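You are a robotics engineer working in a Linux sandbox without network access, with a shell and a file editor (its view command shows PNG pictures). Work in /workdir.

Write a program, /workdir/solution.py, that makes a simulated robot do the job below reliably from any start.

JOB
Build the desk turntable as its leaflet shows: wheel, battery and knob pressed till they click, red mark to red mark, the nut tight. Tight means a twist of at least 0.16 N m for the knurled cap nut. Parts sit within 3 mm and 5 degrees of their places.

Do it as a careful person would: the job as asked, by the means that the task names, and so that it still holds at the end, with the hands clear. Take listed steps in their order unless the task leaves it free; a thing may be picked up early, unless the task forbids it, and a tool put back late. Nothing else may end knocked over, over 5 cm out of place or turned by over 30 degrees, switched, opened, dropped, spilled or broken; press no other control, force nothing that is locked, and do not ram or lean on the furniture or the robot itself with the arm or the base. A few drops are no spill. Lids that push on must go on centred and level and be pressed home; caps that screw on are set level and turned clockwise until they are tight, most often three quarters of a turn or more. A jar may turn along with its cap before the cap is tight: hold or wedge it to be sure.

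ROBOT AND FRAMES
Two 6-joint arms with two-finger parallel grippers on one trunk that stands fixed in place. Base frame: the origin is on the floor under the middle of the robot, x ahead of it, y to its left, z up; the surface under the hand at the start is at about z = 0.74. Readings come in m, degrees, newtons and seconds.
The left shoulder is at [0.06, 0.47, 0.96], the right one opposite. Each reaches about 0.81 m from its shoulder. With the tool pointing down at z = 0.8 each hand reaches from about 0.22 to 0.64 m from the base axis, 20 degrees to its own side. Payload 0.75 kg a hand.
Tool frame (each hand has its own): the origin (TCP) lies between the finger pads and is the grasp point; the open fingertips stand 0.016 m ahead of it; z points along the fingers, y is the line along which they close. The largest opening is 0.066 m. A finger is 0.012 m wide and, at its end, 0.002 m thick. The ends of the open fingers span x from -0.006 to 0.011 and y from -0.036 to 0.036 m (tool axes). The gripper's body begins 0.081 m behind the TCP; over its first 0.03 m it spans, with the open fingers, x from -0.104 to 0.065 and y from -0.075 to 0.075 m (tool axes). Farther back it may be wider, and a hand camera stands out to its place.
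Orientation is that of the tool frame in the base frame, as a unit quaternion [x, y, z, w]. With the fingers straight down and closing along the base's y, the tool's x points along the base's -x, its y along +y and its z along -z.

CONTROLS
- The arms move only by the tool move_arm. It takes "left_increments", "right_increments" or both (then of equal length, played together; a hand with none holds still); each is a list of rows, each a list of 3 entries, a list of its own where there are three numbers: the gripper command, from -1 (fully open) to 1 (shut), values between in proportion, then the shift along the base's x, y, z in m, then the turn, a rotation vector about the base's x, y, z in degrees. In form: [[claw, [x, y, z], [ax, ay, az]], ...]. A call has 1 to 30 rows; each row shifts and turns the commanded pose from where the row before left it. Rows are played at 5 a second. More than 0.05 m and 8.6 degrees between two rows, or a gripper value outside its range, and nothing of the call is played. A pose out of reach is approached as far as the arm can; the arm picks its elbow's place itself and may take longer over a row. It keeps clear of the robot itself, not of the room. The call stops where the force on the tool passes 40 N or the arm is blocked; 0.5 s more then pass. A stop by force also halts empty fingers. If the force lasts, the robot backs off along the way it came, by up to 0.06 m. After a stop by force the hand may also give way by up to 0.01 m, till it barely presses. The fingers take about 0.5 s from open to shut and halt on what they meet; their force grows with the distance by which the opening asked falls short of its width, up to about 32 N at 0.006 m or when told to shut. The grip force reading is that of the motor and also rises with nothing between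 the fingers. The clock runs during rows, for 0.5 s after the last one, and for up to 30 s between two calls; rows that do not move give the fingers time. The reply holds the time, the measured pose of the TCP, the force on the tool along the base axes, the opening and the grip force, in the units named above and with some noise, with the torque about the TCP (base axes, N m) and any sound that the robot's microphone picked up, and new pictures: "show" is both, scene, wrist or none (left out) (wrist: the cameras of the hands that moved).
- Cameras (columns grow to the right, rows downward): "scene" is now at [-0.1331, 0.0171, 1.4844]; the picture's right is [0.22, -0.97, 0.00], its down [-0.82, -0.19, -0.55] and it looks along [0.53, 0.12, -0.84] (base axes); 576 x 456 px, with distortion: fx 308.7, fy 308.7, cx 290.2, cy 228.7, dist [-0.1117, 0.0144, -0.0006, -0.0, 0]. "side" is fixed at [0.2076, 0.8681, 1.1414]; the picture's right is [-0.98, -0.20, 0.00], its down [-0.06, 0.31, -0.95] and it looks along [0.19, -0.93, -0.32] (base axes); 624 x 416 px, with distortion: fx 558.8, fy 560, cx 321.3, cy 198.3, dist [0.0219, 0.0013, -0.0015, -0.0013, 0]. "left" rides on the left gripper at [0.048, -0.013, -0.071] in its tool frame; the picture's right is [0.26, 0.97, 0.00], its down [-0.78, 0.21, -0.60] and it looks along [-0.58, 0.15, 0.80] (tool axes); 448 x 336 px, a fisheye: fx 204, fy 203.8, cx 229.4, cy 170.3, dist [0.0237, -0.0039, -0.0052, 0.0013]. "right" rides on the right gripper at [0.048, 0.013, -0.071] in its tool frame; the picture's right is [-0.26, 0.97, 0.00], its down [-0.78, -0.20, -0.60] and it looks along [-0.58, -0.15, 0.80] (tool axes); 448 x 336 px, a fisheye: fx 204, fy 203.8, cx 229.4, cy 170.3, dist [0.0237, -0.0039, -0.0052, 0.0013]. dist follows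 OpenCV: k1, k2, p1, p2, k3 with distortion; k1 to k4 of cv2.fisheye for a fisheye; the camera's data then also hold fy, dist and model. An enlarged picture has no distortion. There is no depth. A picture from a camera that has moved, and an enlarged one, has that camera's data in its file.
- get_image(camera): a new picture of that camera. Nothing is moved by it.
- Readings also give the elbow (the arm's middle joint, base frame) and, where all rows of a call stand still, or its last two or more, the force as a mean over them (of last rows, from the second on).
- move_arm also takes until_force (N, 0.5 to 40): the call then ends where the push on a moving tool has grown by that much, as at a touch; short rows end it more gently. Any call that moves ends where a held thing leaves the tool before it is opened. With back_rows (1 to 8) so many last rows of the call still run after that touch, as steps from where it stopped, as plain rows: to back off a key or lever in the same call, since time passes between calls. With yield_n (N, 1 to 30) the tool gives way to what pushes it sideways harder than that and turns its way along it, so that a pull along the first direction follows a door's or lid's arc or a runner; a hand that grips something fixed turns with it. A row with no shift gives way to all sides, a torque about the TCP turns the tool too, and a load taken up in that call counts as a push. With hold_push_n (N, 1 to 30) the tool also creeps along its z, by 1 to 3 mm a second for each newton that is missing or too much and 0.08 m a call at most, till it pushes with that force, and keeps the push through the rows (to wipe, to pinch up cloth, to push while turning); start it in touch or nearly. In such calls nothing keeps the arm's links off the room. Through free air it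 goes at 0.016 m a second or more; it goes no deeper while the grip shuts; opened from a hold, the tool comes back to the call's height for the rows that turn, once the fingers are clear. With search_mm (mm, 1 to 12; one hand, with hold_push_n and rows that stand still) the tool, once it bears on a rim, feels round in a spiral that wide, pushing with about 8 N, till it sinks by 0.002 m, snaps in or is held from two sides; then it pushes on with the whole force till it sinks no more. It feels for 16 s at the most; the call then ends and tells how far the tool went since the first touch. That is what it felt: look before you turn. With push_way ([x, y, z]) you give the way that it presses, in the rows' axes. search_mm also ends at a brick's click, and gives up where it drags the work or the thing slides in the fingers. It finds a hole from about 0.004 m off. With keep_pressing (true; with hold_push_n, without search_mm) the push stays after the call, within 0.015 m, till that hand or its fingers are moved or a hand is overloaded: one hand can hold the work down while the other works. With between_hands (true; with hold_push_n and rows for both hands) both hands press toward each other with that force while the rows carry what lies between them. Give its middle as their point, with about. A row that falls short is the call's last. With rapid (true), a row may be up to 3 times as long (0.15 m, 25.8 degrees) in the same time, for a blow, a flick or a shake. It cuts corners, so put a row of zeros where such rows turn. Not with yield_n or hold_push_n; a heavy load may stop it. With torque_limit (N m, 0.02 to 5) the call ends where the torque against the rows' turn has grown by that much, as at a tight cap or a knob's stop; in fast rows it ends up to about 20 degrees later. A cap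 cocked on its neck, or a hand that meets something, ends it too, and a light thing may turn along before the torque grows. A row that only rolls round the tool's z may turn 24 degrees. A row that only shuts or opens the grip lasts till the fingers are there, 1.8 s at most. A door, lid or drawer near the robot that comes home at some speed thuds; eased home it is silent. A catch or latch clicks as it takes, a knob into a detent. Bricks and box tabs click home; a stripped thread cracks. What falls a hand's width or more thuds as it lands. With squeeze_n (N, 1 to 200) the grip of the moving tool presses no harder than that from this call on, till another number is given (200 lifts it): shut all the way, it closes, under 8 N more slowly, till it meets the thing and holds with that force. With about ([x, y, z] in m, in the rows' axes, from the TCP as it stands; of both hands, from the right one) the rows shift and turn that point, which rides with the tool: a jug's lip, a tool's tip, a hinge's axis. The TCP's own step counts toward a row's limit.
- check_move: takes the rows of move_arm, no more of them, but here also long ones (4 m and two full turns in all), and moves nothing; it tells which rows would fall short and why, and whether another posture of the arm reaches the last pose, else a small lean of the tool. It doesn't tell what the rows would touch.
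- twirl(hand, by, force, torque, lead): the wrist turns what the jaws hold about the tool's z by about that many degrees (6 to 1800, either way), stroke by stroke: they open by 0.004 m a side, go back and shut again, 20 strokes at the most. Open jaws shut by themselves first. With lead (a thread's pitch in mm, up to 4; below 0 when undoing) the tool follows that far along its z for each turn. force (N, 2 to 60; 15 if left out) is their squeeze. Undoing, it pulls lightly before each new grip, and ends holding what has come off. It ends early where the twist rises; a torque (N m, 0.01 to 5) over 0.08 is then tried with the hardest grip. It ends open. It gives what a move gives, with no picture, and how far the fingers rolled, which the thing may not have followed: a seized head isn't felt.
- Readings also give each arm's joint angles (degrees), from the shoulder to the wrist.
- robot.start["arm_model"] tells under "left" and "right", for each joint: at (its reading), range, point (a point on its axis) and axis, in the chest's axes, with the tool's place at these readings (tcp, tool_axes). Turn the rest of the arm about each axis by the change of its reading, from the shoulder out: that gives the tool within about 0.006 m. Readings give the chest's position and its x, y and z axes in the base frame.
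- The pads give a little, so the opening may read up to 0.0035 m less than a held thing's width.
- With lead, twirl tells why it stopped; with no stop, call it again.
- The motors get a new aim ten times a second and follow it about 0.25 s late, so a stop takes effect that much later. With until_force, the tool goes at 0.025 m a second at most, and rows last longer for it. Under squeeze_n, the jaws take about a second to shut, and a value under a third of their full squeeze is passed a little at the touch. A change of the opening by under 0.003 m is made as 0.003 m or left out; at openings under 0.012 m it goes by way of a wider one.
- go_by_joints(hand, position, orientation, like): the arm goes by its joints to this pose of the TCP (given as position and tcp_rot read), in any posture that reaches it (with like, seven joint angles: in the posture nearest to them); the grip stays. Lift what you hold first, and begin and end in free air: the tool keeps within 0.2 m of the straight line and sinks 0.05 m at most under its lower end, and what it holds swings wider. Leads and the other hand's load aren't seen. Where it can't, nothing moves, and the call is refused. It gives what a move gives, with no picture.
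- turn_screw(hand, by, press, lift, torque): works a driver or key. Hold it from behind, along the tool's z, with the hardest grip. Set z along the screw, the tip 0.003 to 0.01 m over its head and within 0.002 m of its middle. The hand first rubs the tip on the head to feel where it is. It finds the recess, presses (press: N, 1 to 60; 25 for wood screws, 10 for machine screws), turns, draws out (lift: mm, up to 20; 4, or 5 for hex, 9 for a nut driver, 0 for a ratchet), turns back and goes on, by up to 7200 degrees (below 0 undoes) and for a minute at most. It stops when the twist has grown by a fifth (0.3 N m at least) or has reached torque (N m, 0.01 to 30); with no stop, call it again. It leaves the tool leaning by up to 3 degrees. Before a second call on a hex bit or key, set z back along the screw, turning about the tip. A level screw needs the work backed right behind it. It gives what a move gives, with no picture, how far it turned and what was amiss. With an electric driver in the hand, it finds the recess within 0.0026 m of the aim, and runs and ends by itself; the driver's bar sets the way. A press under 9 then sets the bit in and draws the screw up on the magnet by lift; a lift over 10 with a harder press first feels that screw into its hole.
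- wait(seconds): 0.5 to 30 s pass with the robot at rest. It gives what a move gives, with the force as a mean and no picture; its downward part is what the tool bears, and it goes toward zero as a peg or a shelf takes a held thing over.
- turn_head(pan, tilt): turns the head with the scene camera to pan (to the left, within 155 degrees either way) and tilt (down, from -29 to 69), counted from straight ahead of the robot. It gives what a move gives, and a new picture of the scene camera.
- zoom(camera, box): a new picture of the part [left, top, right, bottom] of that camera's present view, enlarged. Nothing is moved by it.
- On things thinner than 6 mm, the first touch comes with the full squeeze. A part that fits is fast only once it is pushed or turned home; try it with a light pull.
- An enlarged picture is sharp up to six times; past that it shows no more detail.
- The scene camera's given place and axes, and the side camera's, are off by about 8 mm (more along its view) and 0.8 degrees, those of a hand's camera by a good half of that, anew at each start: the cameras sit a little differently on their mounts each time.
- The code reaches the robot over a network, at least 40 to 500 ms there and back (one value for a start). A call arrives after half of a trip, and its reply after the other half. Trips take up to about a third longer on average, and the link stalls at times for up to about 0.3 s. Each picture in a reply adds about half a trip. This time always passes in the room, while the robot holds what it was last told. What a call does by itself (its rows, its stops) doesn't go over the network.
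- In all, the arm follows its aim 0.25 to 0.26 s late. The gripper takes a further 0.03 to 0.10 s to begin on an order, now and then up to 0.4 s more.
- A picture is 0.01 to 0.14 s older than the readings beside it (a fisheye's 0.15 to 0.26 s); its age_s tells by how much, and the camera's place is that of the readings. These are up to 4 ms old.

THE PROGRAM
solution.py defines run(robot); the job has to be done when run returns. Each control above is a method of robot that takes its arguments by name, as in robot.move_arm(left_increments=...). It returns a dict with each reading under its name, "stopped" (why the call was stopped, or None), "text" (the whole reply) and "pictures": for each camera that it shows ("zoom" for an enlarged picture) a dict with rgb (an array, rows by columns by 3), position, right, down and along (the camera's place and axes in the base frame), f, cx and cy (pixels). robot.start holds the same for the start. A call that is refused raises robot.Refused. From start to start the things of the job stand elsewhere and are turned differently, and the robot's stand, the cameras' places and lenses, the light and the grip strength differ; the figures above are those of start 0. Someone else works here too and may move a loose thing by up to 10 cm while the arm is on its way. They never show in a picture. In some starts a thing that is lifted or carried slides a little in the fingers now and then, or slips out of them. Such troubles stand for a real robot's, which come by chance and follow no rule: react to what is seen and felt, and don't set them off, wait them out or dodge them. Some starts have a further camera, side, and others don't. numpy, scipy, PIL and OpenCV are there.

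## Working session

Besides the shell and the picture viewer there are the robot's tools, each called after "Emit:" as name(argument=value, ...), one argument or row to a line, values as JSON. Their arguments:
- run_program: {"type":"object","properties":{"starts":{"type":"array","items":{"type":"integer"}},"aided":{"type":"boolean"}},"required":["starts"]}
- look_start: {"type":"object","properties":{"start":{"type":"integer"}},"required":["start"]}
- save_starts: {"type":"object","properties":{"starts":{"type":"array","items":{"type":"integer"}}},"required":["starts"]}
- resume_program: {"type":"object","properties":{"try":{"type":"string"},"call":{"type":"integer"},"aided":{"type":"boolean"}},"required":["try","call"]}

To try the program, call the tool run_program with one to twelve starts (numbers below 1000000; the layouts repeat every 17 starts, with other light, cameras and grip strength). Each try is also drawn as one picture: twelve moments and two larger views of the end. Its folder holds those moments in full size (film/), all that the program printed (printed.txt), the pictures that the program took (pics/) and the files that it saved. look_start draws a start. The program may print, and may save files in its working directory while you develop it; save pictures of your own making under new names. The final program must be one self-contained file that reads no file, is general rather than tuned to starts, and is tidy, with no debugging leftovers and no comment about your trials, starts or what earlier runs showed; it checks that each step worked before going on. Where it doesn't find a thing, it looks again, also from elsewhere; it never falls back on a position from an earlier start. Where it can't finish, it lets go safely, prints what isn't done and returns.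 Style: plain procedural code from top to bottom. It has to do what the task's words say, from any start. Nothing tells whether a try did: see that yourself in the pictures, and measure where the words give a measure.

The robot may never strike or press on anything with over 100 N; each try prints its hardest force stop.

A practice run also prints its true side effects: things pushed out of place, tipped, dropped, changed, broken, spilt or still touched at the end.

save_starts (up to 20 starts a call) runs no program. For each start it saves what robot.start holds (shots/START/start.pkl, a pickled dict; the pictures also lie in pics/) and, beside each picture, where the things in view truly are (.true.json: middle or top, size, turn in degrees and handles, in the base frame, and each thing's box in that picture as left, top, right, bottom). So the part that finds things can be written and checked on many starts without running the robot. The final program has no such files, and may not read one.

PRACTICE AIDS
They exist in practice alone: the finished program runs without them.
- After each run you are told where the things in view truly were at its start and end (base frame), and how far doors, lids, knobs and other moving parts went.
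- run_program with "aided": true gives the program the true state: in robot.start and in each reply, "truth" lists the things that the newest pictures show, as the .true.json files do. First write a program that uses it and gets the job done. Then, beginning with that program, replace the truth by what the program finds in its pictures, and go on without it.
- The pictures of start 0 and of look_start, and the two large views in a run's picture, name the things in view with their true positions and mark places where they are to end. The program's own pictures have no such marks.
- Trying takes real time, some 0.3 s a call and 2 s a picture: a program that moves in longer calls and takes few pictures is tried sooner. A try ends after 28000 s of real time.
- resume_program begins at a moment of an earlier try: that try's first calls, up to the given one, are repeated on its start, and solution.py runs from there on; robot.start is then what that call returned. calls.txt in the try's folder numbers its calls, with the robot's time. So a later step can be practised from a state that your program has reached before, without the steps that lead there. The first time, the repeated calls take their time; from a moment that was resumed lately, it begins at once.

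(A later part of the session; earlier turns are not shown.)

```bash
cd /workdir && cat src/4_*.py src/5_*.py
```

```text
# ---------------------------------------------------------------- pictures

RIM = 60   # pixels round the edge maps


def camera_pose(picture):
    u, _, v = np.linalg.svd(np.c_[picture['right'], picture['down'], picture['along']])
    return pose(u @ v, 1000 * np.array(picture['position']))


def zoom(robot, camera, box):
    """An enlarged picture, with the camera's corrected pose and what of the robot hides things in it."""
    picture = robot.zoom(camera=camera, box=[int(edge) for edge in box])['pictures']['zoom']
    view = {'image': cv2.GaussianBlur(picture['rgb'].astype('f4'), (0, 0), 0.8), 'f': picture['f'],
            'centre': np.array([picture['cx'], picture['cy']]) - 0.5, 'given': camera_pose(picture),
            'source': camera, 'blinds': []}
    if camera == 'scene':
        view['camera'] = view['given'] @ WORLD['head fix']
    else:
        arm = ARMS[camera]
        view['camera'] = reading_error(camera) @ view['given'] @ arm['eye fix']
        view['tool'] = view['camera'] @ inv(arm['eye'])
        view['blinds'] = moved(fingers_shape(arm['opening']), view['tool'])['solids']
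    return view


def look(robot, camera, point, radius):
    """An enlarged picture of what lies within radius of the point."""
    if camera == 'scene':
        lens, place = WORLD['lens'], camera_pose(WORLD['lens']) @ WORLD['head fix']
    else:
        lens, place = ARMS[camera]['lens'], tool_pose(camera) @ ARMS[camera]['eye']
    p = apply(inv(place), point)
    rim = np.clip((p[:2] + radius * np.array([[-1, 0], [0, -1], [1, 0], [0, 1]])) / max(p[2], 20), -1.3, 1.3)
    r = norm(rim, axis=1, keepdims=True) + 1e-9
    rim *= np.arctan(r) / r if lens['model'] == 'fisheye' else 1 + lens['dist'][0] * r ** 2 + lens['dist'][1] * r ** 4
    edges = (rim * lens['f'] + [lens['cx'], lens['cy']])[[0, 1, 2, 3], [0, 1, 0, 1]]
    height, width = lens['rgb'].shape[:2]
    return zoom(robot, camera, np.clip(edges, [0, 0, 40, 40], [width - 40, height - 40, width, height]))


def project(view, points):
    p = (points - view['camera'][:3, 3]) @ view['camera'][:3, :3]
    return view['f'] * p[..., :2] / np.maximum(p[..., 2:], 1e-3) + view['centre']


def in_picture(view, pixels, margin=3):
    height, width = view['image'].shape[:2]
    return ((pixels > margin) & (pixels < [width - 1 - margin, height - 1 - margin])).all(-1)


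def sample(view, pixels):
    pixels = pixels.astype('f4')
    return cv2.remap(view['image'], pixels[..., 0], pixels[..., 1], cv2.INTER_LINEAR, borderMode=cv2.BORDER_REPLICATE)


def outline(shape, X, view, blinds=(), spacing=4):
    """Points along the edges that show of the shape at pose X: in its own frame, as pixels, and their normals."""
    eye = apply(inv(X), view['camera'][:3, 3])
    a, b, n1, n2 = shape['edges'].transpose(1, 0, 2)
    sight = eye - (a + b) / 2
    way = unit(sight)
    face1, face2 = (n1 * way).sum(1), (n2 * way).sum(1)
    crease = (face1 > 0) & ((n1 * n2).sum(1) < 0.9)
    shows = np.where(n2.any(1), ((face1 > 0) != (face2 > 0)) | crease, face1 > 0.12)
    length = shows * norm(np.cross(b - a, way), axis=1) * view['f'] / norm(sight, axis=1) / spacing
    ends = np.cumsum(length)
    at = np.arange(0.5, ends[-1])
    k = np.searchsorted(ends, at)
    own = b[k] - ((ends[k] - at) / length[k])[:, None] * (b[k] - a[k])
    points = apply(X, own)
    pixels = project(view, points)
    seen = in_picture(view, pixels)
    seen[seen] = ~hidden(own[seen], eye, shape['solids'], -0.12)
    seen[seen] = ~hidden(points[seen], view['camera'][:3, 3], view['blinds'] + list(blinds), 0.5)
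    along = unit(project(view, points + 0.1 * unit(b[k] - a[k]) @ X[:3, :3].T) - pixels)[seen]
    return own[seen], pixels[seen], np.c_[-along[:, 1], along[:, 0]]


def edges_across(view, pixels, normals, reach):
    """The four strongest edges along each normal: how far off they are, and how strong."""
    steps = np.arange(-reach - 2, reach + 3)
    line = pixels[:, None] + steps[:, None] * normals[:, None]
    along = np.c_[normals[:, 1], -normals[:, 0]][:, None]
    profile = sum(sample(view, line + t * along) for t in (-3, -1.5, 0, 1.5, 3)) / 5
    slope = norm(profile[:, 2:] - profile[:, :-2], axis=2) / 3.5
    before, here, after = slope[:, :-2], slope[:, 1:-1], slope[:, 2:]
    strength = np.where((here > before) & (here >= after) & (here > 1.6), here, 0)
    place = steps[2:-2] + 0.5 * (before - after) / np.minimum(before - 2 * here + after, -1e-6)
    best = np.argsort(-strength, 1)[:, :4]
    strength = np.take_along_axis(strength, best, 1)
    return np.where(strength > 0.12 * strength[:, :1], np.take_along_axis(place, best, 1), 1e3), strength


def fit(shape, X, views, freedom, blinds=(), reaches=(8, 4, 3), expected=None, spacing=4):
    """Moves the shape from pose X onto the edges in the views. It keeps near the expected pose, by freedom
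    (mm and degrees on each axis). Returns the pose and the share of its outline that lies on edges."""
    expected = X if expected is None else expected
    middle = shape['edges'][:, 0].mean(0)
    stiffness = np.diag(1 / np.array(freedom, float) ** 2)
    for reach in reaches:
        found = [(view, *outline(view.get('shape', shape), X, view, blinds, spacing)) for view in views]
        found = [(view, own, pixels, normals, *edges_across(view, pixels, normals, reach))
                 for view, own, pixels, normals in found if len(own) > 5]
        if not found:
            return X, 0.0
        for scale in np.geomspace(reach / 2, max(0.6, reach / 6), 5):
            about = apply(X, middle)
            A, b, misses = stiffness.copy(), -stiffness @ offset(X, expected, apply(expected, middle)), []
            for view, own, pixels, normals, place, strength in found:
                points, camera = apply(X, own), view['camera']
                miss = place - ((project(view, points) - pixels) * normals).sum(1)[:, None]
                weight = np.minimum(strength / 6, 1) / (1 + (miss / scale) ** 2) ** 2
                best = np.arange(len(own)), weight.argmax(1)
                p = (points - camera[:3, 3]) @ camera[:3, :3]
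                slope = np.c_[normals, -(normals * p[:, :2]).sum(1) / p[:, 2]] * view['f'] / p[:, 2:] @ camera[:3, :3].T
                J = np.c_[slope, np.radians(np.cross(points - about, slope))]
                A += J.T @ (J * weight[best][:, None])
                b += J.T @ (weight[best] * miss[best])
                misses.append(miss[best])
            X = twisted(X, np.linalg.solve(A, b), about)
    return X, float(np.exp(-np.concatenate(misses) ** 2 / 2).mean())


def best_of(trials):
    """Of poses that come each with a score, the one with the highest."""
    return max(trials, key=lambda trial: trial[1])


def edge_maps(view, shrink):
    """How clearly an edge runs in each of twelve directions at each pixel of the shrunken picture."""
    if shrink not in view:
        image = cv2.resize(view['image'], None, fx=1 / shrink, fy=1 / shrink, interpolation=cv2.INTER_AREA)
        gx, gy = cv2.Sobel(image, cv2.CV_32F, 1, 0) / 8, cv2.Sobel(image, cv2.CV_32F, 0, 1) / 8
        xx, xy, yy = (gx * gx).mean(2), (gx * gy).mean(2), (gy * gy).mean(2)
        direction, strength = np.arctan2(2 * xy, xx - yy), np.sqrt(xx + yy)
        maps = [cv2.GaussianBlur(strength / (strength + 4) * np.maximum(np.cos(direction - k * np.pi / 6), 0) ** 2,
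                                 (0, 0), 0.9) for k in range(12)]
        view[shrink] = np.array([np.pad(m - 0.7 * cv2.blur(m, (9, 9)), RIM) for m in maps])
    return view[shrink]


def slide(shape, X, view, radius, blinds=(), shrink=2, level=True):
    """Slides the outline over the picture, up to radius mm. Returns the best match and the pose there,
    which keeps its height if level is set and its distance if not."""
    own, pixels, normals = outline(shape, X, view, blinds, 2 * shrink)
    if len(own) < 8:
        return 0.0, X
    camera, middle = view['camera'], apply(X, own.mean(0))
    pixel = shrink * apply(inv(camera), middle)[2] / view['f']
    span = min(int(radius / pixel) + 1, RIM - 1)
    maps = edge_maps(view, shrink)
    directions = np.round(np.arctan2(normals[:, 1], normals[:, 0]) * 12 / np.pi).astype(int) % 12
    score = np.zeros((2 * span + 1, 2 * span + 1), 'f4')
    for k, (x, y) in zip(directions, np.round((pixels + 0.5) / shrink - 0.5).astype(int) + RIM - span):
        score += maps[k, y:y + 2 * span + 1, x:x + 2 * span + 1]
    _, best, _, where = cv2.minMaxLoc(score)
    step = camera[:3, :2] @ (np.array(where) - span) * pixel
    if level:
        ray = middle + step - camera[:3, 3]
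        step -= ray * step[2] / ray[2]
    return best / len(own), shift(step) @ X


# ---------------------------------------------------------------- finding things

CELL = 2.0
PALE = ('roller', 'nut')
GAZES = [(0, 50), (6, 46), (-6, 54)]
GROUND = np.dstack(np.meshgrid(np.arange(140, 800, CELL), np.arange(-520, 520, CELL), [TABLE], indexing='ij'))


def overview(robot):
    """The whole work place in one view, made of two enlarged pictures."""
    view, other = [look(robot, 'scene', [400, y, TABLE], 245) for y in (215, -215)]
    height, width = view['image'].shape[:2]
    scale = view['f'] / other['f']
    corner = view['centre'] - scale * other['centre']
    image = cv2.warpAffine(other['image'], np.c_[scale * np.eye(2), corner], (int(corner[0] + scale * width), height),
                           flags=cv2.INTER_CUBIC, borderMode=cv2.BORDER_REPLICATE)
    seam = np.s_[:, width - 8:width - 3]
    gain = float(np.median((view['image'][seam] + 1) / (image[seam] + 1)))
    image *= max(gain, 1)
    image[:, :width - 3] = view['image'][:, :width - 3] / min(gain, 1)
    view['image'] = image
    view['mat'] = mat_colour(view, GROUND[60:240, 130:390])
    return view


def log_colours(rgb):
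    logs = np.log(np.maximum(rgb, 0) + 8)
    return np.stack([logs[..., 0] - logs[..., 1], logs[..., 2] - logs[..., 1], logs.mean(-1)], -1)


def mat_colour(view, points):
    """The usual colour at these points of the table; its hue is taken from pixels that are not overexposed."""
    points = points.reshape(-1, 3)[::7]
    points = points[in_picture(view, project(view, points))]
    points = points[~hidden(points, view['camera'][:3, 3], view['blinds'], 5)]
    if len(points) < 10:
        return np.zeros(3)
    rgb = sample(view, project(view, points)[None])[0]
    colours = log_colours(rgb)
    off = norm(colours[:, :2] - np.median(colours[:, :2], 0), axis=1)
    usual = off <= max(0.06, np.percentile(off, 20))
    unclipped = usual & (rgb.max(1) <= max(246, np.percentile(rgb[usual].max(1), 10)))
    return np.r_[np.median(colours[unclipped, :2], 0), np.median(colours[usual, 2])]


def tones(view, rgb):
    """Colours of the view against that of its mat, and whether all channels, or any, are overexposed."""
    if 'mat' not in view:
        view['mat'] = mat_colour(view, GROUND[WORLD['bare'] > 0])
    return np.concatenate([log_colours(rgb) - view['mat'], np.stack([rgb.min(-1), rgb.max(-1)], -1) > 240], -1)


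def likeness(kind, colours):
    tone, spread = TONES[kind]
    match = np.exp(-(((colours[..., :3] - tone) / spread) ** 2).sum(-1) / 2)
    return np.maximum(match, colours[..., 3] * (kind in PALE)).astype('f4')


def is_mat(colours):
    glare = np.clip(colours[..., 2], 0, 0.06) + 0.04 * colours[..., 4]
    return (np.abs(colours[..., 0]) < 0.05) & (np.abs(colours[..., 1] + glare) < 0.05 + glare) & (colours[..., 2] > -0.6)


def silhouette(shape, X, view):
    """The pixels that the shape covers in the view."""
    mask = np.zeros(view['image'].shape[:2], 'u1')
    cv2.fillConvexPoly(mask, cv2.convexHull(project(view, apply(X, shape['edges'][:, 0])).round().astype('i4')), 1)
    return mask


def chart_table(view):
    """Maps the bare mat, the work area that it spans up to the line of tape, and the leaflet that stands at its back."""
    pixels = project(view, GROUND)
    colours = tones(view, sample(view, pixels))
    bare = cv2.morphologyEx((is_mat(colours) & in_picture(view, pixels)).astype('u1'), cv2.MORPH_OPEN, np.ones((3, 3)))
    tape = cv2.HoughLines((1 - bare) & np.roll(bare, 9, 1) & np.roll(bare, -9, 1), 1, np.radians(0.5), 80)
    for distance, slant in [] if tape is None else tape[0]:
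        rows, columns = np.indices(bare.shape)
        bare[np.abs(columns * np.cos(slant) + rows * np.sin(slant) - distance) < 2] = 0
    labels = cv2.connectedComponents(bare, connectivity=4)[1]
    middle = labels[60:240, 180:340]
    cells = np.argwhere(labels == np.bincount(middle[middle > 0]).argmax())
    area = cv2.fillConvexPoly(np.zeros_like(bare), cv2.convexHull(cells[:, ::-1].astype('i4')), 1)
    paper = (likeness('roller', colours) > 0.1) & (GROUND[..., 0] > 560) & (cv2.dilate(area, np.ones((121, 1))) > 0)
    paper = cv2.morphologyEx(paper.astype('u1'), cv2.MORPH_OPEN, np.ones((1, 5)))
    paper = cv2.morphologyEx(paper, cv2.MORPH_CLOSE, np.ones((1, 5)))
    count, labels, stats, _ = cv2.connectedComponentsWithStats(paper)
    cells = np.argwhere(np.isin(labels, [k for k in range(1, count) if stats[k, cv2.CC_STAT_WIDTH] * CELL > 120]))
    WORLD.update(leaflet=[], area=area, around=cv2.dilate(area, np.ones((1, 101))))
    if len(cells):
        hull = cv2.convexHull(cells[:, ::-1].astype('i4'))[:, 0]
        foot = GROUND[hull[:, 1], hull[:, 0]]
        WORLD['leaflet'] = solid(np.r_[foot, foot + [120, 0, 250]])['solids']
        for scope in ('area', 'around'):
            cv2.fillConvexPoly(WORLD[scope], hull, 0)
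    WORLD['bare'] = bare & area
    WORLD['colours'] = cv2.GaussianBlur(tones(view, sample(view, project(view, GROUND + 20 * UP)))[..., :3], (0, 0), 1)


def kind_of(name):
    return name.split()[0]


def middle_of(kind, X):
    return apply(X, MIDDLES[kind])


def corners(kind, X):
    return apply(X, SHAPES[kind]['edges'][:, 0])


def resting(kind, rest, x, y, floor=TABLE):
    """The pose of a thing that lies in that way with its middle over x, y."""
    R = rest @ shift(-MIDDLES[kind])
    return shift([x, y, floor - corners(kind, R)[:, 2].min()]) @ R


def floor_under(point):
    """The height of the table, the base's plate or the holder's at this point."""
    for kind, half, height in (('base', (125, 75), 14), ('holder', (30, 90), 12)):
        if kind in THINGS and (np.abs(apply(inv(THINGS[kind]), point)[:2]) < half).all():
            return TABLE + height
    return TABLE


def fitted_shapes():
    return [moved(SHAPES[STEPS[step][0]], THINGS['base'] @ STEPS[step][1]) for step in WORLD['done'] if 'base' in THINGS]


def shape_of(kind):
    """A thing's shape; the base's has the parts that are fitted to it."""
    if kind != 'base':
        return SHAPES[kind]
    return join(SHAPES['base'], *[moved(SHAPES[STEPS[step][0]], STEPS[step][1]) for step in WORLD['done']])


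def attitudes(kind, view, askew):
    """Groups of turns in which a thing may lie: one for each way of resting or, askew, one for all ways of leaning.
    The head's camera can't tell a round thing that is upside down from one that is upright."""
    if askew:
        return [[turn(2, yaw) @ turn(1, tilt) @ turn(2, spin) for yaw in range(0, 360, 20)
                 for tilt in range(10, 80 if kind == 'platter' else 180, 20)
                 for spin in np.arange(0, {'motor': 90, 'battery': 180, 'guard': 360}.get(kind, 1), 22.5)]]
    return [[turn(2, yaw) @ rest for yaw in np.arange(0, period or 1, 5 if SIZES[kind] > 60 else 15)]
            for rest, period in RESTS[kind] if rest is not UPSIDE_DOWN or view['source'] != 'scene']


def recognise(kind, view, point, radius, blinds=(), askew=False):
    """The pose of the thing that best fits the view within radius of the point, and how well it fits."""
    shape, eye = shape_of(kind), view['camera'][:3, 3]
    shrink = int(np.clip(SIZES[kind] * view['f'] / norm(point - eye) / 12, 1, 5))
    reaches, freedom = (3 * shrink + 2, 2 * shrink + 1, 3), (6, 6, 6, 10, 10, 10) if askew else (6, 6, 1, 1, 1, 10)
    floors = {TABLE} if SIZES[kind] > 90 else {TABLE, floor_under(point + unit(eye - point) * 10), floor_under(point)}
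    trials = []
    for rank, group in enumerate(attitudes(kind, view, askew)):
        found = []
        for rest, floor in product(group, floors):
            height = middle_of(kind, resting(kind, rest, 0, 0, floor))[2]
            x, y, _ = point + (eye - point) * (height - point[2]) / (eye - point)[2]
            match, X = slide(shape, resting(kind, rest, x, y, floor), view, radius, blinds, shrink)
            doubt = 0.03 * rank + 0.1 * (len(floors) > 1 and floor != floor_under(middle_of(kind, X)))
            found.append((match - doubt, doubt, X))
        for _, doubt, X in sorted(found, key=lambda trial: -trial[0])[:16 if askew else 4]:
            X, quality = fit(shape, X, [view], freedom, blinds, reaches, spacing=min(shrink + 1, 4))
            trials.append((X, quality - doubt))
    return best_of(trials)


def colour_match(kind, X, view):
    """How well the thing's colour fills its place in the view and ends there, from 0 to 1."""
    inside = silhouette(SHAPES[kind], X, view)
    if not inside.any():
        return 0.0
    reach = 2 * int(np.sqrt(inside.sum()) / 12) + 5
    ring = cv2.dilate(inside, np.ones((reach, reach))) - cv2.dilate(inside, np.ones((3, 3)))
    on_plate = SIZES[kind] < 90 and floor_under(middle_of(kind, X)) > TABLE
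    within, around = [np.mean(likeness(kind, colours) > np.maximum(0.15, on_plate * likeness('base', colours)))
                      for colours in (tones(view, view['image'][mask > 0]) for mask in (inside, ring))]
    return min(within / (0.2 if kind in ('motor', 'base') else 0.55), 1) * (1 - around)


def candidates(kind, view, scope, plates):
    """The places in the scope that have most of the thing's colour, other things left out but for the plates named."""
    taken = [moved(SHAPES[kind_of(name)], X) for name, X in THINGS.items() if name not in plates]
    free = np.ones(view['image'].shape[:2], 'u1')
    for shape in taken + fitted_shapes():
        free &= 1 - silhouette(shape, np.eye(4), view)
    height = np.clip(MIDDLES[kind][2], 12, 14 if SIZES[kind] > 60 else 35)
    pixels = project(view, GROUND + height * UP)
    free = cv2.remap(cv2.erode(free, np.ones((5, 5))), *pixels.astype('f4').transpose(2, 0, 1), cv2.INTER_NEAREST)
    score = likeness(kind, tones(view, sample(view, pixels))) * free * in_picture(view, pixels) * scope
    score = cv2.GaussianBlur(score, (0, 0), SIZES[kind] / CELL / 3)
    peaks = np.argwhere((score >= cv2.dilate(score, np.ones((9, 9)))) & (score > 0.04))
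    peaks = peaks[np.argsort(-score[tuple(peaks.T)])[:2 if SIZES[kind] > 40 else 6]]
    return [GROUND[i, j] + height * UP for i, j in peaks]


def read_label(X, view, expected):
    """Turns the battery's pose so that its red mark is where the view shows it, or else out of sight and as expected."""
    spots = np.array([[[x, y, 30] for x in (-5, 0, 5) for y in (17, 19, 21)]])
    trials = []
    for flip in (np.eye(4), turn(2, 180), turn(1, 180), turn(0, 180)):
        Y = X @ shift(MIDDLES['battery']) @ flip @ shift(-MIDDLES['battery'])
        points = apply(Y, spots)
        facing = unit(view['camera'][:3, 3] - points[0, 4]) @ Y[:3, 2]
        rgb = sample(view, project(view, points))[0]
        red = np.mean(rgb[:, 0] > 1.15 * rgb[:, 1:].max(1) + 5)
        agreement = 0.01 * (2 * Y[:3, 2] @ expected[:3, 2] + Y[:3, 1] @ expected[:3, 1])
        trials.append((Y, 1 + red if red > 0.3 and facing > 0 else agreement - max(facing - 0.35, 0)))
    return best_of(trials)[0]


def read_skirt(X, view):
    """Turns the guard's pose round if the view shows its colour where the skirt would then be, rather than now."""
    eye, votes = view['camera'][:3, 3], []
    poses = X, X @ turn(2, 180)
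    for Y, other in (poses, poses[::-1]):
        points = apply(Y, [[16.3, y, z] for y in range(-31, 32, 2) for z in range(1, 41, 2)])
        telling = (in_picture(view, project(view, points)) & ~hidden(points, eye, view['blinds'] + obstacles('guard'), 1)
                   & ~hidden(points + 100 * unit(points - eye), eye, moved(SHAPES['guard'], other)['solids'], 1))
        yellow = tones(view, sample(view, project(view, points)[None]))[0, telling, 1] < -0.5
        votes.append(np.sum(2 * yellow - 1))
    return poses[int(votes[1] > votes[0])]


def cell_of(points):
    """The row and the column of GROUND under each point."""
    cells = np.round((points[..., :2] - GROUND[0, 0, :2]) / CELL).astype(int)
    return tuple(np.moveaxis(np.clip(cells, 0, np.array(GROUND.shape[:2]) - 1), -1, 0))


def widened(cells, margin):
    """A map of the table in which everything is wider by a margin."""
    size = 2 * int(margin / CELL) + 1
    return cv2.dilate(cells, cv2.getStructuringElement(cv2.MORPH_ELLIPSE, (size, size)))


def plausible(kind, X, but=None):
    """Whether the thing could lie there without being in the room of another."""
    others = obstacles(but)
    middles = np.array([body[2] for body in others]).reshape(-1, 3)
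    return (not inside(middles, moved(SHAPES[kind], X)['solids'], -4).any()
            and inside(corners(kind, X), others, -4).mean() < 0.1)


def whereabouts(name):
    """The cells where a thing can be: once it has been picked up, those that have changed since, and its place then."""
    if name not in WORLD['picked']:
        return 1
    colours, place = WORLD['picked'][name]
    changed = (norm((WORLD['colours'] - colours) / [0.08, 0.08, 0.2], axis=2) > 1).astype('u1')
    changed = cv2.morphologyEx(changed, cv2.MORPH_OPEN, np.ones((4, 4)))
    return widened(changed, 16) | (norm((GROUND - place)[..., :2], axis=2) < 30)


def may_lean(name):
    """Whether the thing may have slipped from a hand, and so lie askew."""
    return name in WORLD['picked'] and name != 'base'


def search(robot, name, view, scope, askew=False):
    """Looks for a thing on the mat and on the plates, and closely at the likeliest places.
    A place where a hand has looked for it in vain comes last."""
    kind = kind_of(name)
    trials = []
    for point in np.unique(candidates(kind, view, scope, ()) + candidates(kind, view, scope, ('base', 'holder')), axis=0):
        X, quality = recognise(kind, view, point, 0.6 * SIZES[kind], (), askew)
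        score = quality * colour_match(kind, X, view)
        if score > 0.2 and scope[cell_of(middle_of(kind, X))] and plausible(kind, X):
            trials.append((score - sum(norm(X[:3, 3] - place) < 15 for place in WORLD['in vain'].get(kind, [])), X))
    for _, X in sorted(trials, key=lambda trial: -trial[0]):
        middle = middle_of(kind, X)
        close = look(robot, view['source'], middle, max(SIZES[kind], 100))
        X, quality = recognise(kind, close, middle, 8, obstacles(), askew)
        rivals = [recognise(other, close, middle, 8, obstacles())[1] for other in PALE if kind in PALE and other != kind]
        if quality * colour_match(kind, X, close) > 0.35 and plausible(kind, X) and quality > max(rivals, default=0):
            THINGS[name] = read_label(X, close, X) if kind == 'battery' else read_skirt(X, close) if kind == 'guard' else X
            return


def obstacles(but=None):
    """The solids of all things but the one named, the fitted parts among them."""
    lying = [moved(SHAPES[kind_of(name)], X) for name, X in THINGS.items() if name != but]
    return join(*lying, *fitted_shapes())['solids']


def still_there(name, view):
    kind, X = kind_of(name), THINGS[name]
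    Y, quality = fit(shape_of(kind), X, [view], (4, 4, 0.5, 0.5, 0.5, 3), obstacles(but=name), (5, 3), spacing=3)
    moved_by = norm(corners(kind, Y) - corners(kind, X), axis=1).max()
    return quality > 0.55 and moved_by < 5 and colour_match(kind, Y, view) > 0.4


def missing():
    """The things that are neither known to lie somewhere, nor in a hand, nor fitted."""
    known = [*THINGS, *WORLD['done'].values(), *[arm['part'] for arm in ARMS.values()]]
    return [name for name in NAMES if name not in known]


def survey(robot):
    """Parks the arms and brings the places of the things up to date.
    A thing that shows nowhere may be hidden, so it keeps its place until a hand has looked there."""
    for hand in SIDE:
        park(robot, hand)
    view = overview(robot)
    chart_table(view)
    doubtful = {name: THINGS[name] for name in THINGS if not still_there(name, view)}
    for name in doubtful:
        del THINGS[name]
    scope = cv2.erode(WORLD['area'] | np.roll(WORLD['area'], -15, 1), np.ones((5, 5)))
    for name in missing():
        search(robot, name, view, scope & whereabouts(name))
        if name not in THINGS and may_lean(name):
            search(robot, name, view, WORLD['around'] & whereabouts(name), askew=True)
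        if name in doubtful and name not in THINGS and plausible(kind_of(name), doubtful[name]):
            THINGS[name] = doubtful[name]


def shift_gaze(robot):
    """Turns the head to its next way of looking at the table."""
    pan, tilt = GAZES[WORLD['gazes'] % len(GAZES)]
    WORLD['gazes'] += 1
    WORLD['lens'] = robot.turn_head(pan=pan, tilt=tilt)['pictures']['scene']


def pointing(azimuth, tilt=0):
    """The tool pointing down, leaning out by tilt toward the azimuth, its camera looking that way."""
    return turn(2, azimuth) @ turn(1, 180 - tilt)


def lean(hand, point):
    """The tilt with which the hand easily reaches the point."""
    return np.clip((norm((point - shoulder(hand))[:2]) - 510) / 3, 0, 40)


def viewpoint(hand, point, swing, tilt, distance):
    """The tool pose whose camera looks at the point from that far."""
    T = pointing(heading(point - shoulder(hand)) + swing, tilt)
    return shift(point - apply(T @ ARMS[hand]['eye'], [0, 0, distance])) @ T


def look_around(robot, kinds):
    """Passes the hands' cameras over the table, and beyond the work area, until things of these kinds are found."""
    for hand, side in SIDE.items():
        for x, y in ((340, 230), (340, 20), (560, 20), (560, 230)):
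            if any(kind_of(name) in kinds for name in missing()):
                point = np.array([x, side * y, TABLE])
                travel(robot, hand, viewpoint(hand, point, 0, lean(hand, point) / 3, 300))
                view = look(robot, hand, point, 190)
                for name in missing():
                    search(robot, name, view, WORLD['around'])
        park(robot, hand)
```

```bash
cd /workdir && cat src/6_*.py src/7_*.py src/9_*.py
```

```text
# ---------------------------------------------------------------- planning

PINCH = np.array([2.5, 0.0, 11.0])   # where the pads take hold, in the tool's frame
PLAY = 13.0                          # how much wider than a part the jaws open round it
SLANTWISE = 7                        # the cost of a grip across a roller's corner
ROUND = ('roller', 'bearing', 'wheel', 'platter', 'nut', 'knob')


def spins(count):
    return np.array([turn(2, a) for a in np.arange(count) * 360 / count])


# The turns that leave a part as good as it was.
SYMMETRIES = {kind: spins(24 if kind in ROUND else 4 if kind == 'motor' else 1) for kind in SHAPES}
SYMMETRIES['roller'] = np.concatenate([spins(24), turn(1, 180) @ spins(24)])

# Where a part may be pinched (the fingers close along y of that frame), its width there, and what that costs.
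HOLDS = {
    'base': [(shift(SPINDLE + z * UP) @ S, width, cost) for z, width, cost in ((53, 10, 0), (62, 36, 20)) for S in spins(12)],
    'roller': [(np.eye(4), 24, 0), (turn(0, 90), 25.4, 1)] + [(turn(0, a), 25.4, SLANTWISE) for a in (30, -30, 60, -60)],
    'motor': [(shift(18 * UP), 28, 0), (shift(20 * UP) @ turn(0, 90), 40, 3)]
    + [(shift(38 * UP) @ turn(2, a), 5, 3) for a in (22.5, 45, 67.5)],
    'bearing': [(shift(16 * UP), 26, 0), (shift(13.5 * UP) @ turn(0, 90), 27, 3)],
    'wheel': [(shift(9.5 * UP), 30, 0)],
    'platter': [(shift(20 * UP), 36, 0)],
    'nut': [(shift([-1.5, 0, 10]), 28, 0)],
    'guard': [(shift(53 * UP) @ S, width, cost) for S, width, cost in zip(spins(4), (40, 12) * 2, (0.5, 0) * 2)],
    'knob': [(shift(12 * UP), 22, 0)],
    'battery': [(shift(18 * UP) @ S, width, 0) for S, width in zip(spins(4), (50, 22) * 2)]
    + [(shift(15 * UP) @ turn(0, a), 30, 0) for a in (90, -90)],
}

# A grip is the tool's pose in the part's frame, the part's width, and the grip's cost.
GRIPS = {kind: [(H @ turn(1, pitch) @ shift(-PINCH), width, cost) for H, width, cost in holds
                for pitch in np.arange(0, 360, 7.5)] for kind, holds in HOLDS.items()}


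def hand_points(opening):
    """Points over the fingers, the hand's camera and the face of the gripper's body."""
    finger = [[x, opening / 2 + y, z] for z in np.r_[17, np.arange(13, -81, -6)]
              for x in np.linspace(np.interp(z, [-45, -35, 17], [-24, -20, -2.5]),
                                   np.interp(z, [-45, -30, 17], [28, 21, 7.8]), 4 if z > -10 else 8)
              for y in (np.interp(z, [-35, 17], [5, 0]), np.interp(z, [-35, 17], [26, 2]))]
    body = [[x, y, -78] for x in np.linspace(-107, 68, 21) for y in np.linspace(-78, 78, 19) if abs(x) < 40 or abs(y) < 40]
    camera = [[x, y, -61] for x in (38, 48, 58) for y in np.linspace(-24, 24, 7)]
    return np.concatenate([finger, np.array(finger) * [1, -1, 1], body, camera])


def relief(solids):
    """The height of the solids' tops over each cell of the table."""
    heights = np.full(GROUND.shape[:2], TABLE, 'f4')
    for normals, distances, middle, radius in solids:
        (top, left), (bottom, right) = cell_of(middle - radius), cell_of(middle + radius)
        box = np.s_[top:bottom + 1, left:right + 1]
        rise = np.where(np.abs(normals[:, 2]) < 1e-4, 1e-4, normals[:, 2])
        z = (distances + 1 - GROUND[box][..., :2] @ normals[:, :2].T) / rise
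        roof, floor = z[..., rise > 0].min(-1), z[..., rise < 0].max(-1)
        heights[box] = np.maximum(heights[box], np.where(roof > floor, roof, 0))
    return heights


def reliefs(but):
    """The heights round a part that is to be handled, with no margin and with two wider ones."""
    heights = relief(obstacles(but) + WORLD['leaflet'])
    return [widened(heights, margin) for margin in (0, 4, 8)]


def body_gap(tools):
    """How much room the hand has before the robot's own stand at each tool pose."""
    balls = np.array([[x, side * y, z, r] for x, y, z, r in ((0, 11, -153, 91), (2, 21, -70, 101), (-115, 18, -110, 49))
                      for side in (1, -1)])
    middles = balls[:, :3] @ tools[:, :3, :3].transpose(0, 2, 1) + tools[:, None, :3, 3]
    return (norm(np.maximum(middles[..., [0, 2]] - [131, 803], 0), axis=2) - balls[:, 3]).min(1)


def strain(hand, kind, tools, slack=0):
    """How awkward each tool pose is for the arm with such a part; infinite where it is out of reach.
    The platter is too heavy for a stretched arm. A pose like one that has not worked costs more."""
    _, upper, elbow, roll, pitch, spin = np.abs(inverse(hand, tools) - ARMS[hand]['zero']).T
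    tilt = np.degrees(np.arccos(np.clip(-tools[:, 2, 2], -1, 1)))
    gap = body_gap(tools)
    lever = norm((tools[:, :3, 3] - shoulder(hand))[:, :2], axis=1) * (kind == 'platter')
    cost = ((tilt / 40) ** 2 + (roll / 120) ** 2 + (spin / 160) ** 4 + 15 * tools[:, 2, 1] ** 2
            + sum(np.maximum([(upper - 62) / 4, (70 - elbow) / 25, (35 - pitch) / 20, (32 - gap) / 8,
                              (lever - 580) / 40], 0) ** 2))
    for T in ARMS[hand]['setbacks']:
        cost += 3 * ((norm(tools[:, :3, 3] - T[:3, 3], axis=1) < 25) & (norm(tools[:, :3, :3] - T[:3, :3], axis=(1, 2)) < 0.5))
    margin = np.min([(69.5 - upper) * 3, (elbow - 32) / 2, 150 - elbow, 120 - roll, (pitch - 15) * 3, 115 - pitch,
                     (160 - spin) / 3, gap, (685 - lever) / 3], 0)
    return np.where(margin > -slack, cost, np.inf)


def crowding(tools, width, heights):
    """How near the open hand comes to other things at each tool pose; infinite where it would touch."""
    points = hand_points(min(width + PLAY, WIDEST)) @ tools[:, :3, :3].transpose(0, 2, 1) + tools[:, None, :3, 3]
    cells = cell_of(points)
    touch, near, nearish = [(points[..., 2] < level[cells] + gap).any(1) for level, gap in zip(heights, (0.5, 1.5, 2))]
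    return np.where(touch, np.inf, 2 * near + 0.5 * nearish)


def levelled(kind, X):
    """A round part's pose, turned about its axis so that its y lies level."""
    if kind not in ROUND or abs(X[2, 2]) > 0.99:
        return X
    y = unit(np.cross(UP, X[:3, 2]))
    return pose(np.c_[np.cross(y, X[:3, 2]), y, X[:3, 2]], X[:3, 3])


def options(kind, X, heights, seating=False):
    """For each hand and grip: the least cost of holding the part at pose X, and the tool's pose for it.
    Seating takes a steeper tool and no slantwise grip, and the base's far end has to show beside the platter."""
    grips, widths, costs = map(np.array, zip(*GRIPS[kind]))
    tools = levelled(kind, X) @ SYMMETRIES[kind] @ grips[:, None]
    most_tilt = 61 if not seating else 3 if kind == 'nut' else 47
    usable = (-tools[..., 2, 2] > np.cos(np.radians(most_tilt))) & (np.abs(tools[..., 2, 1]) < 0.3)
    usable[(costs == SLANTWISE) & seating] = False
    cost = np.full((2,) + usable.shape, np.inf)
    if usable.any():
        cost[:, usable] = [strain(hand, kind, tools[usable]) for hand in SIDE]
    for width in set(widths):
        chosen = np.isfinite(cost).any(0) & (widths == width)[:, None]
        cost[:, chosen] += crowding(tools[chosen], width, heights)
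    if seating and kind == 'platter':
        cost += 3 * (tools[..., :3, 0] @ X[:3, 0]) ** 2
    return (cost.min(2) + costs).ravel(), tools[np.arange(len(grips)), cost.argmin(2)].reshape(-1, 4, 4)


def free_spots(name, heights, shunned):
    """A few places with room for the part and the fingers, spread over the arms' easy reach."""
    kind = kind_of(name)
    own = relief(moved(SHAPES[kind], THINGS[name])['solids']) > TABLE if name in THINGS else False
    free = (heights[0] <= TABLE) & ((WORLD['bare'] > 0) | own) & ~shunned
    room = cv2.distanceTransform(free.astype('u1'), cv2.DIST_L2, 5) * CELL - SIZES[kind] + 10 * (kind == 'guard')
    cost = np.where(room > 8, np.maximum(36 - room, 0) * 8 + np.maximum(330 - GROUND[..., 0], 0), np.inf)
    spots = []
    for x, y in ((330, 0), (330, 200), (330, -200), (430, 200), (430, -200), (460, 0)):
        total = cost + norm(GROUND[..., :2] - [x, y], axis=2)
        best = np.unravel_index(total.argmin(), total.shape)
        if np.isfinite(total[best]):
            spots.append(GROUND[best])
    return spots


def waypoints(name, X, heights, shunned):
    """The poses in which the part, now at pose X, could be set down for the time being."""
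    kind = kind_of(name)
    rests = RESTS[kind][:2 if kind == 'roller' else 1]
    if kind == 'battery':
        rests = [(turn(1, angle), 360) for angle in (-90, 0, 90)]
    elif kind != 'roller' and X[2, 2] < 0.5:
        rests += [(rest, 360) for rest, _ in RESTS[kind] if rest is ON_SIDE]
    return [resting(kind, turn(2, yaw) @ rest, x, y) for x, y, _ in free_spots(name, heights, shunned)
            for rest, period in rests for yaw in np.arange(0, period or 1, 30)]


def unready(kind, X):
    """The cost of seating a part straight from pose X: the battery is first stood up, so that its mark can be seen."""
    return np.inf if kind == 'battery' and X[2, 2] < 0.9 else 0


def plan(name, seat, shunned=None):
    """The next move that takes a part toward its seat; with cells to shun, out of them to a place on the way.
    Returns the hand, the grip, the tool's poses at both ends, and the place on the table unless it is the seat."""
    kind, heights = kind_of(name), reliefs(but=name)
    pick, pick_tools = options(kind, THINGS[name], heights)
    put, put_tools = options(kind, seat, heights, seating=True)
    ends = [(put + (unready(kind, THINGS[name]) if shunned is None else np.inf), put_tools, None)]
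    if np.min(pick + ends[0][0]) > 5 and kind != 'base':
        places = waypoints(name, THINGS[name], heights, np.zeros(heights[0].shape, bool) if shunned is None else shunned)
        stops = [options(kind, X, heights) for X in places]
        costs = np.array([cost for cost, _ in stops]).reshape(-1, len(put))
        onward = direct = np.array([put + unready(kind, X) for X in places]).reshape(costs.shape)
        for _ in range(4):
            remaining = np.minimum((costs + onward).min(1), 60) + 3
            onward = np.minimum(direct, (costs + remaining[:, None]).min(0, initial=np.inf))
        ends += [(cost + rest, tools, X) for (cost, tools), rest, X in zip(stops, remaining, places)]
    cost, tools, place = min(ends, key=lambda end: np.min(pick + end[0]))
    best = np.argmin(pick + cost)
    if not np.isfinite(pick + cost)[best]:
        return None
    hand, grip = divmod(best, len(GRIPS[kind]))
    return {'hand': list(SIDE)[hand], 'grip': GRIPS[kind][grip][0], 'width': GRIPS[kind][grip][1],
            'pick': pick_tools[best], 'put': tools[best], 'place': place, 'cost': (pick + cost)[best]}


def footprint(poses, margin):
    """The cells that the base sweeps between these poses."""
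    rim = np.concatenate([apply(X, rectangle(250 + 2 * margin, 150 + 2 * margin, 0, r=12 + margin)) for X in poses])
    hull = cv2.convexHull(np.c_[cell_of(rim)[::-1]].astype('i4'))
    return cv2.fillConvexPoly(np.zeros(GROUND.shape[:2], 'u1'), hull, 1) > 0


def in_the_way(cells):
    return [name for name, X in THINGS.items()
            if name != 'base' and cells[cell_of(corners(kind_of(name), X))].any()]


def awkwardness(X):
    """How hard the seats of a base at pose X are to reach for the nearer arm, the nut's above all,
    and how hard it is for one arm to bring the platter."""
    seats = np.array([apply(X, seat[:3, 3]) for _, seat in STEPS])
    reaches = np.array([norm((seats - shoulder(hand))[:, :2], axis=1) for hand in SIDE])
    spindle = reaches[:, [kind for kind, _ in STEPS].index('nut')]
    platter = [norm((THINGS['platter'][:3, 3] - shoulder(hand))[:2]) if 'platter' in THINGS else 0 for hand in SIDE]
    return (np.sum((np.maximum(reaches.min(0) - 530, 0) / 50) ** 2) + (max(spindle.min() - 530, 0) / 15) ** 2
            + max(np.maximum(spindle, platter).min() - 600, 0) / 15)


def corridor(X, Y):
    return footprint([X, Y], 2) | footprint([twisted(X, offset(Y, X) * 0.3, X[:3, 3]), Y], 12)


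def choose_stand():
    """Where the base should stand: in easy reach, at the end of a straight way with little in it."""
    X = THINGS['base']
    tolls = {'platter': 8, 'guard': 2, **dict.fromkeys(WORLD['stuck'], 30), 'holder': 100}
    trials = [(awkwardness(X) - 2, X)]
    for x in range(310, 480, 15):
        for y in range(-120, 200, 15):
            Y = pose(X[:3, :3], [x, y, X[2, 3]])
            if WORLD['area'][footprint([Y], 20)].all():
                toll = sum(tolls.get(name, 1) for name in in_the_way(corridor(X, Y)))
                trials.append((awkwardness(Y) + toll + norm((Y - X)[:2, 3]) / 150, Y))
    return min(trials, key=lambda trial: trial[0])[1]


# ---------------------------------------------------------------- calibration

def find_fingers(robot, hand):
    """Finds where the hand's camera truly sits from the fingers' outlines at three openings."""
    arm = ARMS[hand]
    views = []
    for opening in (34, 50, WIDEST):
        set_jaws(robot, hand, opening, 4)
        view = zoom(robot, hand, (112, 84, 336, 252))
        view.update(camera=arm['eye'], blinds=[], shape=fingers_shape(arm['opening']))
        view['shape']['solids'] = []
        views.append(view)
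    trials = []
    for depth in (-10, -5, 0, 5, 10):
        X = slide(views[-1]['shape'], shift(arm['eye'][:3, 2] * depth), views[-1], 14, shrink=3, level=False)[1]
        X = fit(views[-1]['shape'], X, views[-1:], [5, 5, 5, 0.2, 0.2, 0.2], reaches=(16, 10, 6, 4))[0]
        trials.append(fit(views[-1]['shape'], X, views, [4, 4, 4, 0.4, 0.4, 0.4], reaches=(6, 4, 3), expected=np.eye(4)))
    X, quality = best_of(trials)
    eye = inv(X) @ arm['eye']
    arm['eye fix'], arm['eye'] = arm['eye fix'] @ inv(arm['eye']) @ eye, eye
    return quality


def solve_zeros(sightings, base):
    """Finds the joints' zero errors and the base's pose from sightings of the base. Returns the worst misfit too."""
    def misfits(x):
        zeros, X = {'left': x[:6], 'right': x[6:12]}, on_table(*x[12:15]) @ shift(UP * x[15])
        errors = [offset(forward(hand, q + zeros[hand]) @ FLANGE, X @ tool) for hand, q, tool in sightings]
        priors = np.r_[x[:12] / np.tile([1, 1, 1, 4, 4, 4], 2), (x[12:14] - base[:2, 3]) / 12, x[15] / 2]
        return np.r_[np.ravel(np.array(errors) * [1, 1, 1, 4, 4, 4]), priors]

    result = least_squares(misfits, np.r_[np.zeros(12), base[:2, 3], heading(base[:, 0]), 0])
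    ARMS['left']['zero'], ARMS['right']['zero'] = result.x[:6], result.x[6:12]
    return on_table(*result.x[12:15]) @ shift(UP * result.x[15]), np.abs(result.fun[:6 * len(sightings)]).max()


def sight_base(view, X, radius, blinds=()):
    """The base's pose in a hand's view, sought within radius of X, and how well it fits."""
    shape, freedom = shape_of('base'), (30, 30, 30, 5, 5, 5)
    trials = []
    for yaw in (0, -5, 5):
        start = slide(shape, X @ turn(2, yaw), view, radius, blinds, 4, level=False)[1]
        trials.append(fit(shape, start, [view], freedom, blinds, (16, 8, 4, 3, 3)))
        if trials[-1][1] > 0.7:
            break
    return best_of(trials)


def calibrate(robot):
    """Calibrates the fingers, the joints and the head camera by views of the base. Tells whether they agree."""
    seen, sightings = THINGS['base'], []
    for hand in SIDE:
        for k, (swing, tilt, distance) in enumerate([(0, 10, 350), (-35, 15, 290), (0, 25, 360), (35, 15, 290)]):
            centre = apply(THINGS['base'], 14 * UP)
            travel(robot, hand, viewpoint(hand, centre, swing, tilt, distance))
            if k == 0 and find_fingers(robot, hand) < 0.7:
                return False
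            view = look(robot, hand, centre, 170)
            X, quality = sight_base(view, THINGS['base'], 50)
            if quality < 0.55:
                return False
            sightings.append((hand, ARMS[hand]['joints'], inv(X) @ view['tool']))
            THINGS['base'], misfit = solve_zeros(sightings, seen)
        park(robot, hand)
    view = look(robot, 'scene', apply(seen, 14 * UP), 130)
    X, quality = fit(SHAPES['base'], seen, [view], (10, 10, 10, 0.6, 0.6, 0.6), reaches=(8, 4, 3, 3))
    if quality < 0.55 or misfit > 4:
        return False
    WORLD['head fix'] = inv(view['given']) @ THINGS['base'] @ inv(X) @ view['camera']
    return True



# ---------------------------------------------------------------- the job

PATIENCE = 16   # moves in a row that may pass without a further part being fitted


def wake(robot):
    WORLD.update({'done': {}, 'doubts': {}, 'clicks': 0, 'gazes': 0, 'in vain': {}, 'picked': {}, 'stuck': [],
                  'head fix': np.eye(4), 'calibrated': False})
    for hand in SIDE:
        ARMS[hand] = {'zero': np.zeros(6), 'trim': np.zeros(6), 'claw': -1, 'part': None, 'setbacks': [],
                      'eye fix': np.eye(4), 'lens': robot.start['pictures'][hand]}
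    note(robot.start)
    for hand, arm in ARMS.items():
        arm.update(eye=inv(tool_pose(hand)) @ camera_pose(arm['lens']), command=arm['read'])
        jump(robot, hand, PARKED)
    shift_gaze(robot)


def steps_due():
    return [step for step in range(len(STEPS)) if step not in WORLD['done']]


def make_room(robot, name, seat):
    """Looks closely at a part that no grip seems to suit. If still none does, moves one of its neighbours away."""
    kind = kind_of(name)
    middle = middle_of(kind, THINGS[name])
    if not examine(robot, name):
        return
    if plan(name, THINGS['base'] @ seat):
        return advance(robot, name, steps_due()[0])
    near = norm((GROUND - middle)[..., :2], axis=2) < SIZES[kind] + 40
    if not clear(robot, [other for other in in_the_way(near) if other != name], THINGS['base'], near):
        shift_gaze(robot)


def fit_next_part(robot):
    """Moves the part that is due toward its seat; one that lies nowhere may be in its seat already.
    What the platter will cover is checked before, and the guard at the end."""
    step = steps_due()[0]
    kind, seat = STEPS[step]
    names = [name for name in THINGS if kind_of(name) == kind]
    moves = {name: move for name in names if (move := plan(name, THINGS['base'] @ seat))}
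    if moves:
        advance(robot, min(moves, key=lambda name: moves[name]['cost']), step)
    elif names:
        make_room(robot, names[0], seat)
    elif kind != 'nut':
        WORLD['done'][step] = next(name for name in missing() if kind_of(name) == kind)
        audit(robot, [step])
    due = [STEPS[step][0] for step in steps_due()]
    if step in WORLD['done'] and due[:1] in (['platter'], []):
        audit(robot, [step for step in WORLD['done'] if STEPS[step][0] in (('roller', 'bearing') if due else ('guard',))])


def next_move(robot):
    """Looks over the table and does the one thing that is due."""
    survey(robot)
    for hand in SIDE:
        if ARMS[hand]['part']:
            return put_aside(robot, hand)
    wanted = ['base'] + [STEPS[step][0] for step in steps_due()[:None if WORLD['gazes'] < 2 else 1] if WORLD['calibrated']]
    if any(kind_of(name) in wanted for name in missing()):
        shift_gaze(robot)
        survey(robot)
        if WORLD['calibrated']:
            look_around(robot, wanted)
    if 'base' not in THINGS:
        return
    if not WORLD['calibrated']:
        WORLD['calibrated'] = calibrate(robot)
        return THINGS.clear()
    stand = choose_stand() if awkwardness(THINGS['base']) > 3 else THINGS['base']
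    if stand is THINGS['base'] or not plan('base', stand):
        return fit_next_part(robot)
    way = corridor(THINGS['base'], stand)
    names = [name for name in in_the_way(way) if name not in WORLD['stuck']]
    if not names:
        pull_base(robot, stand)
    elif not clear(robot, names, stand, way | footprint([stand], 25)):
        WORLD['stuck'] += names


def run(robot):
    wake(robot)
    most, idle = 0, 0
    while steps_due() and idle < PATIENCE:
        try:
            next_move(robot)
        except Exception as error:
            print('A move was broken off:', repr(error))
        idle = 0 if len(WORLD['done']) > most else idle + 1
        most = max(most, len(WORLD['done']))
    for hand in SIDE:
        if ARMS[hand]['part']:
            put_aside(robot, hand)
        park(robot, hand)
    faults = [*filter(None, WORLD['doubts'].values()), *[f'the {STEPS[step][0]} is not fitted' for step in steps_due()]]
    print('Not done: ' + '; '.join(faults) + '.' if faults else 'The turntable is built.')
```

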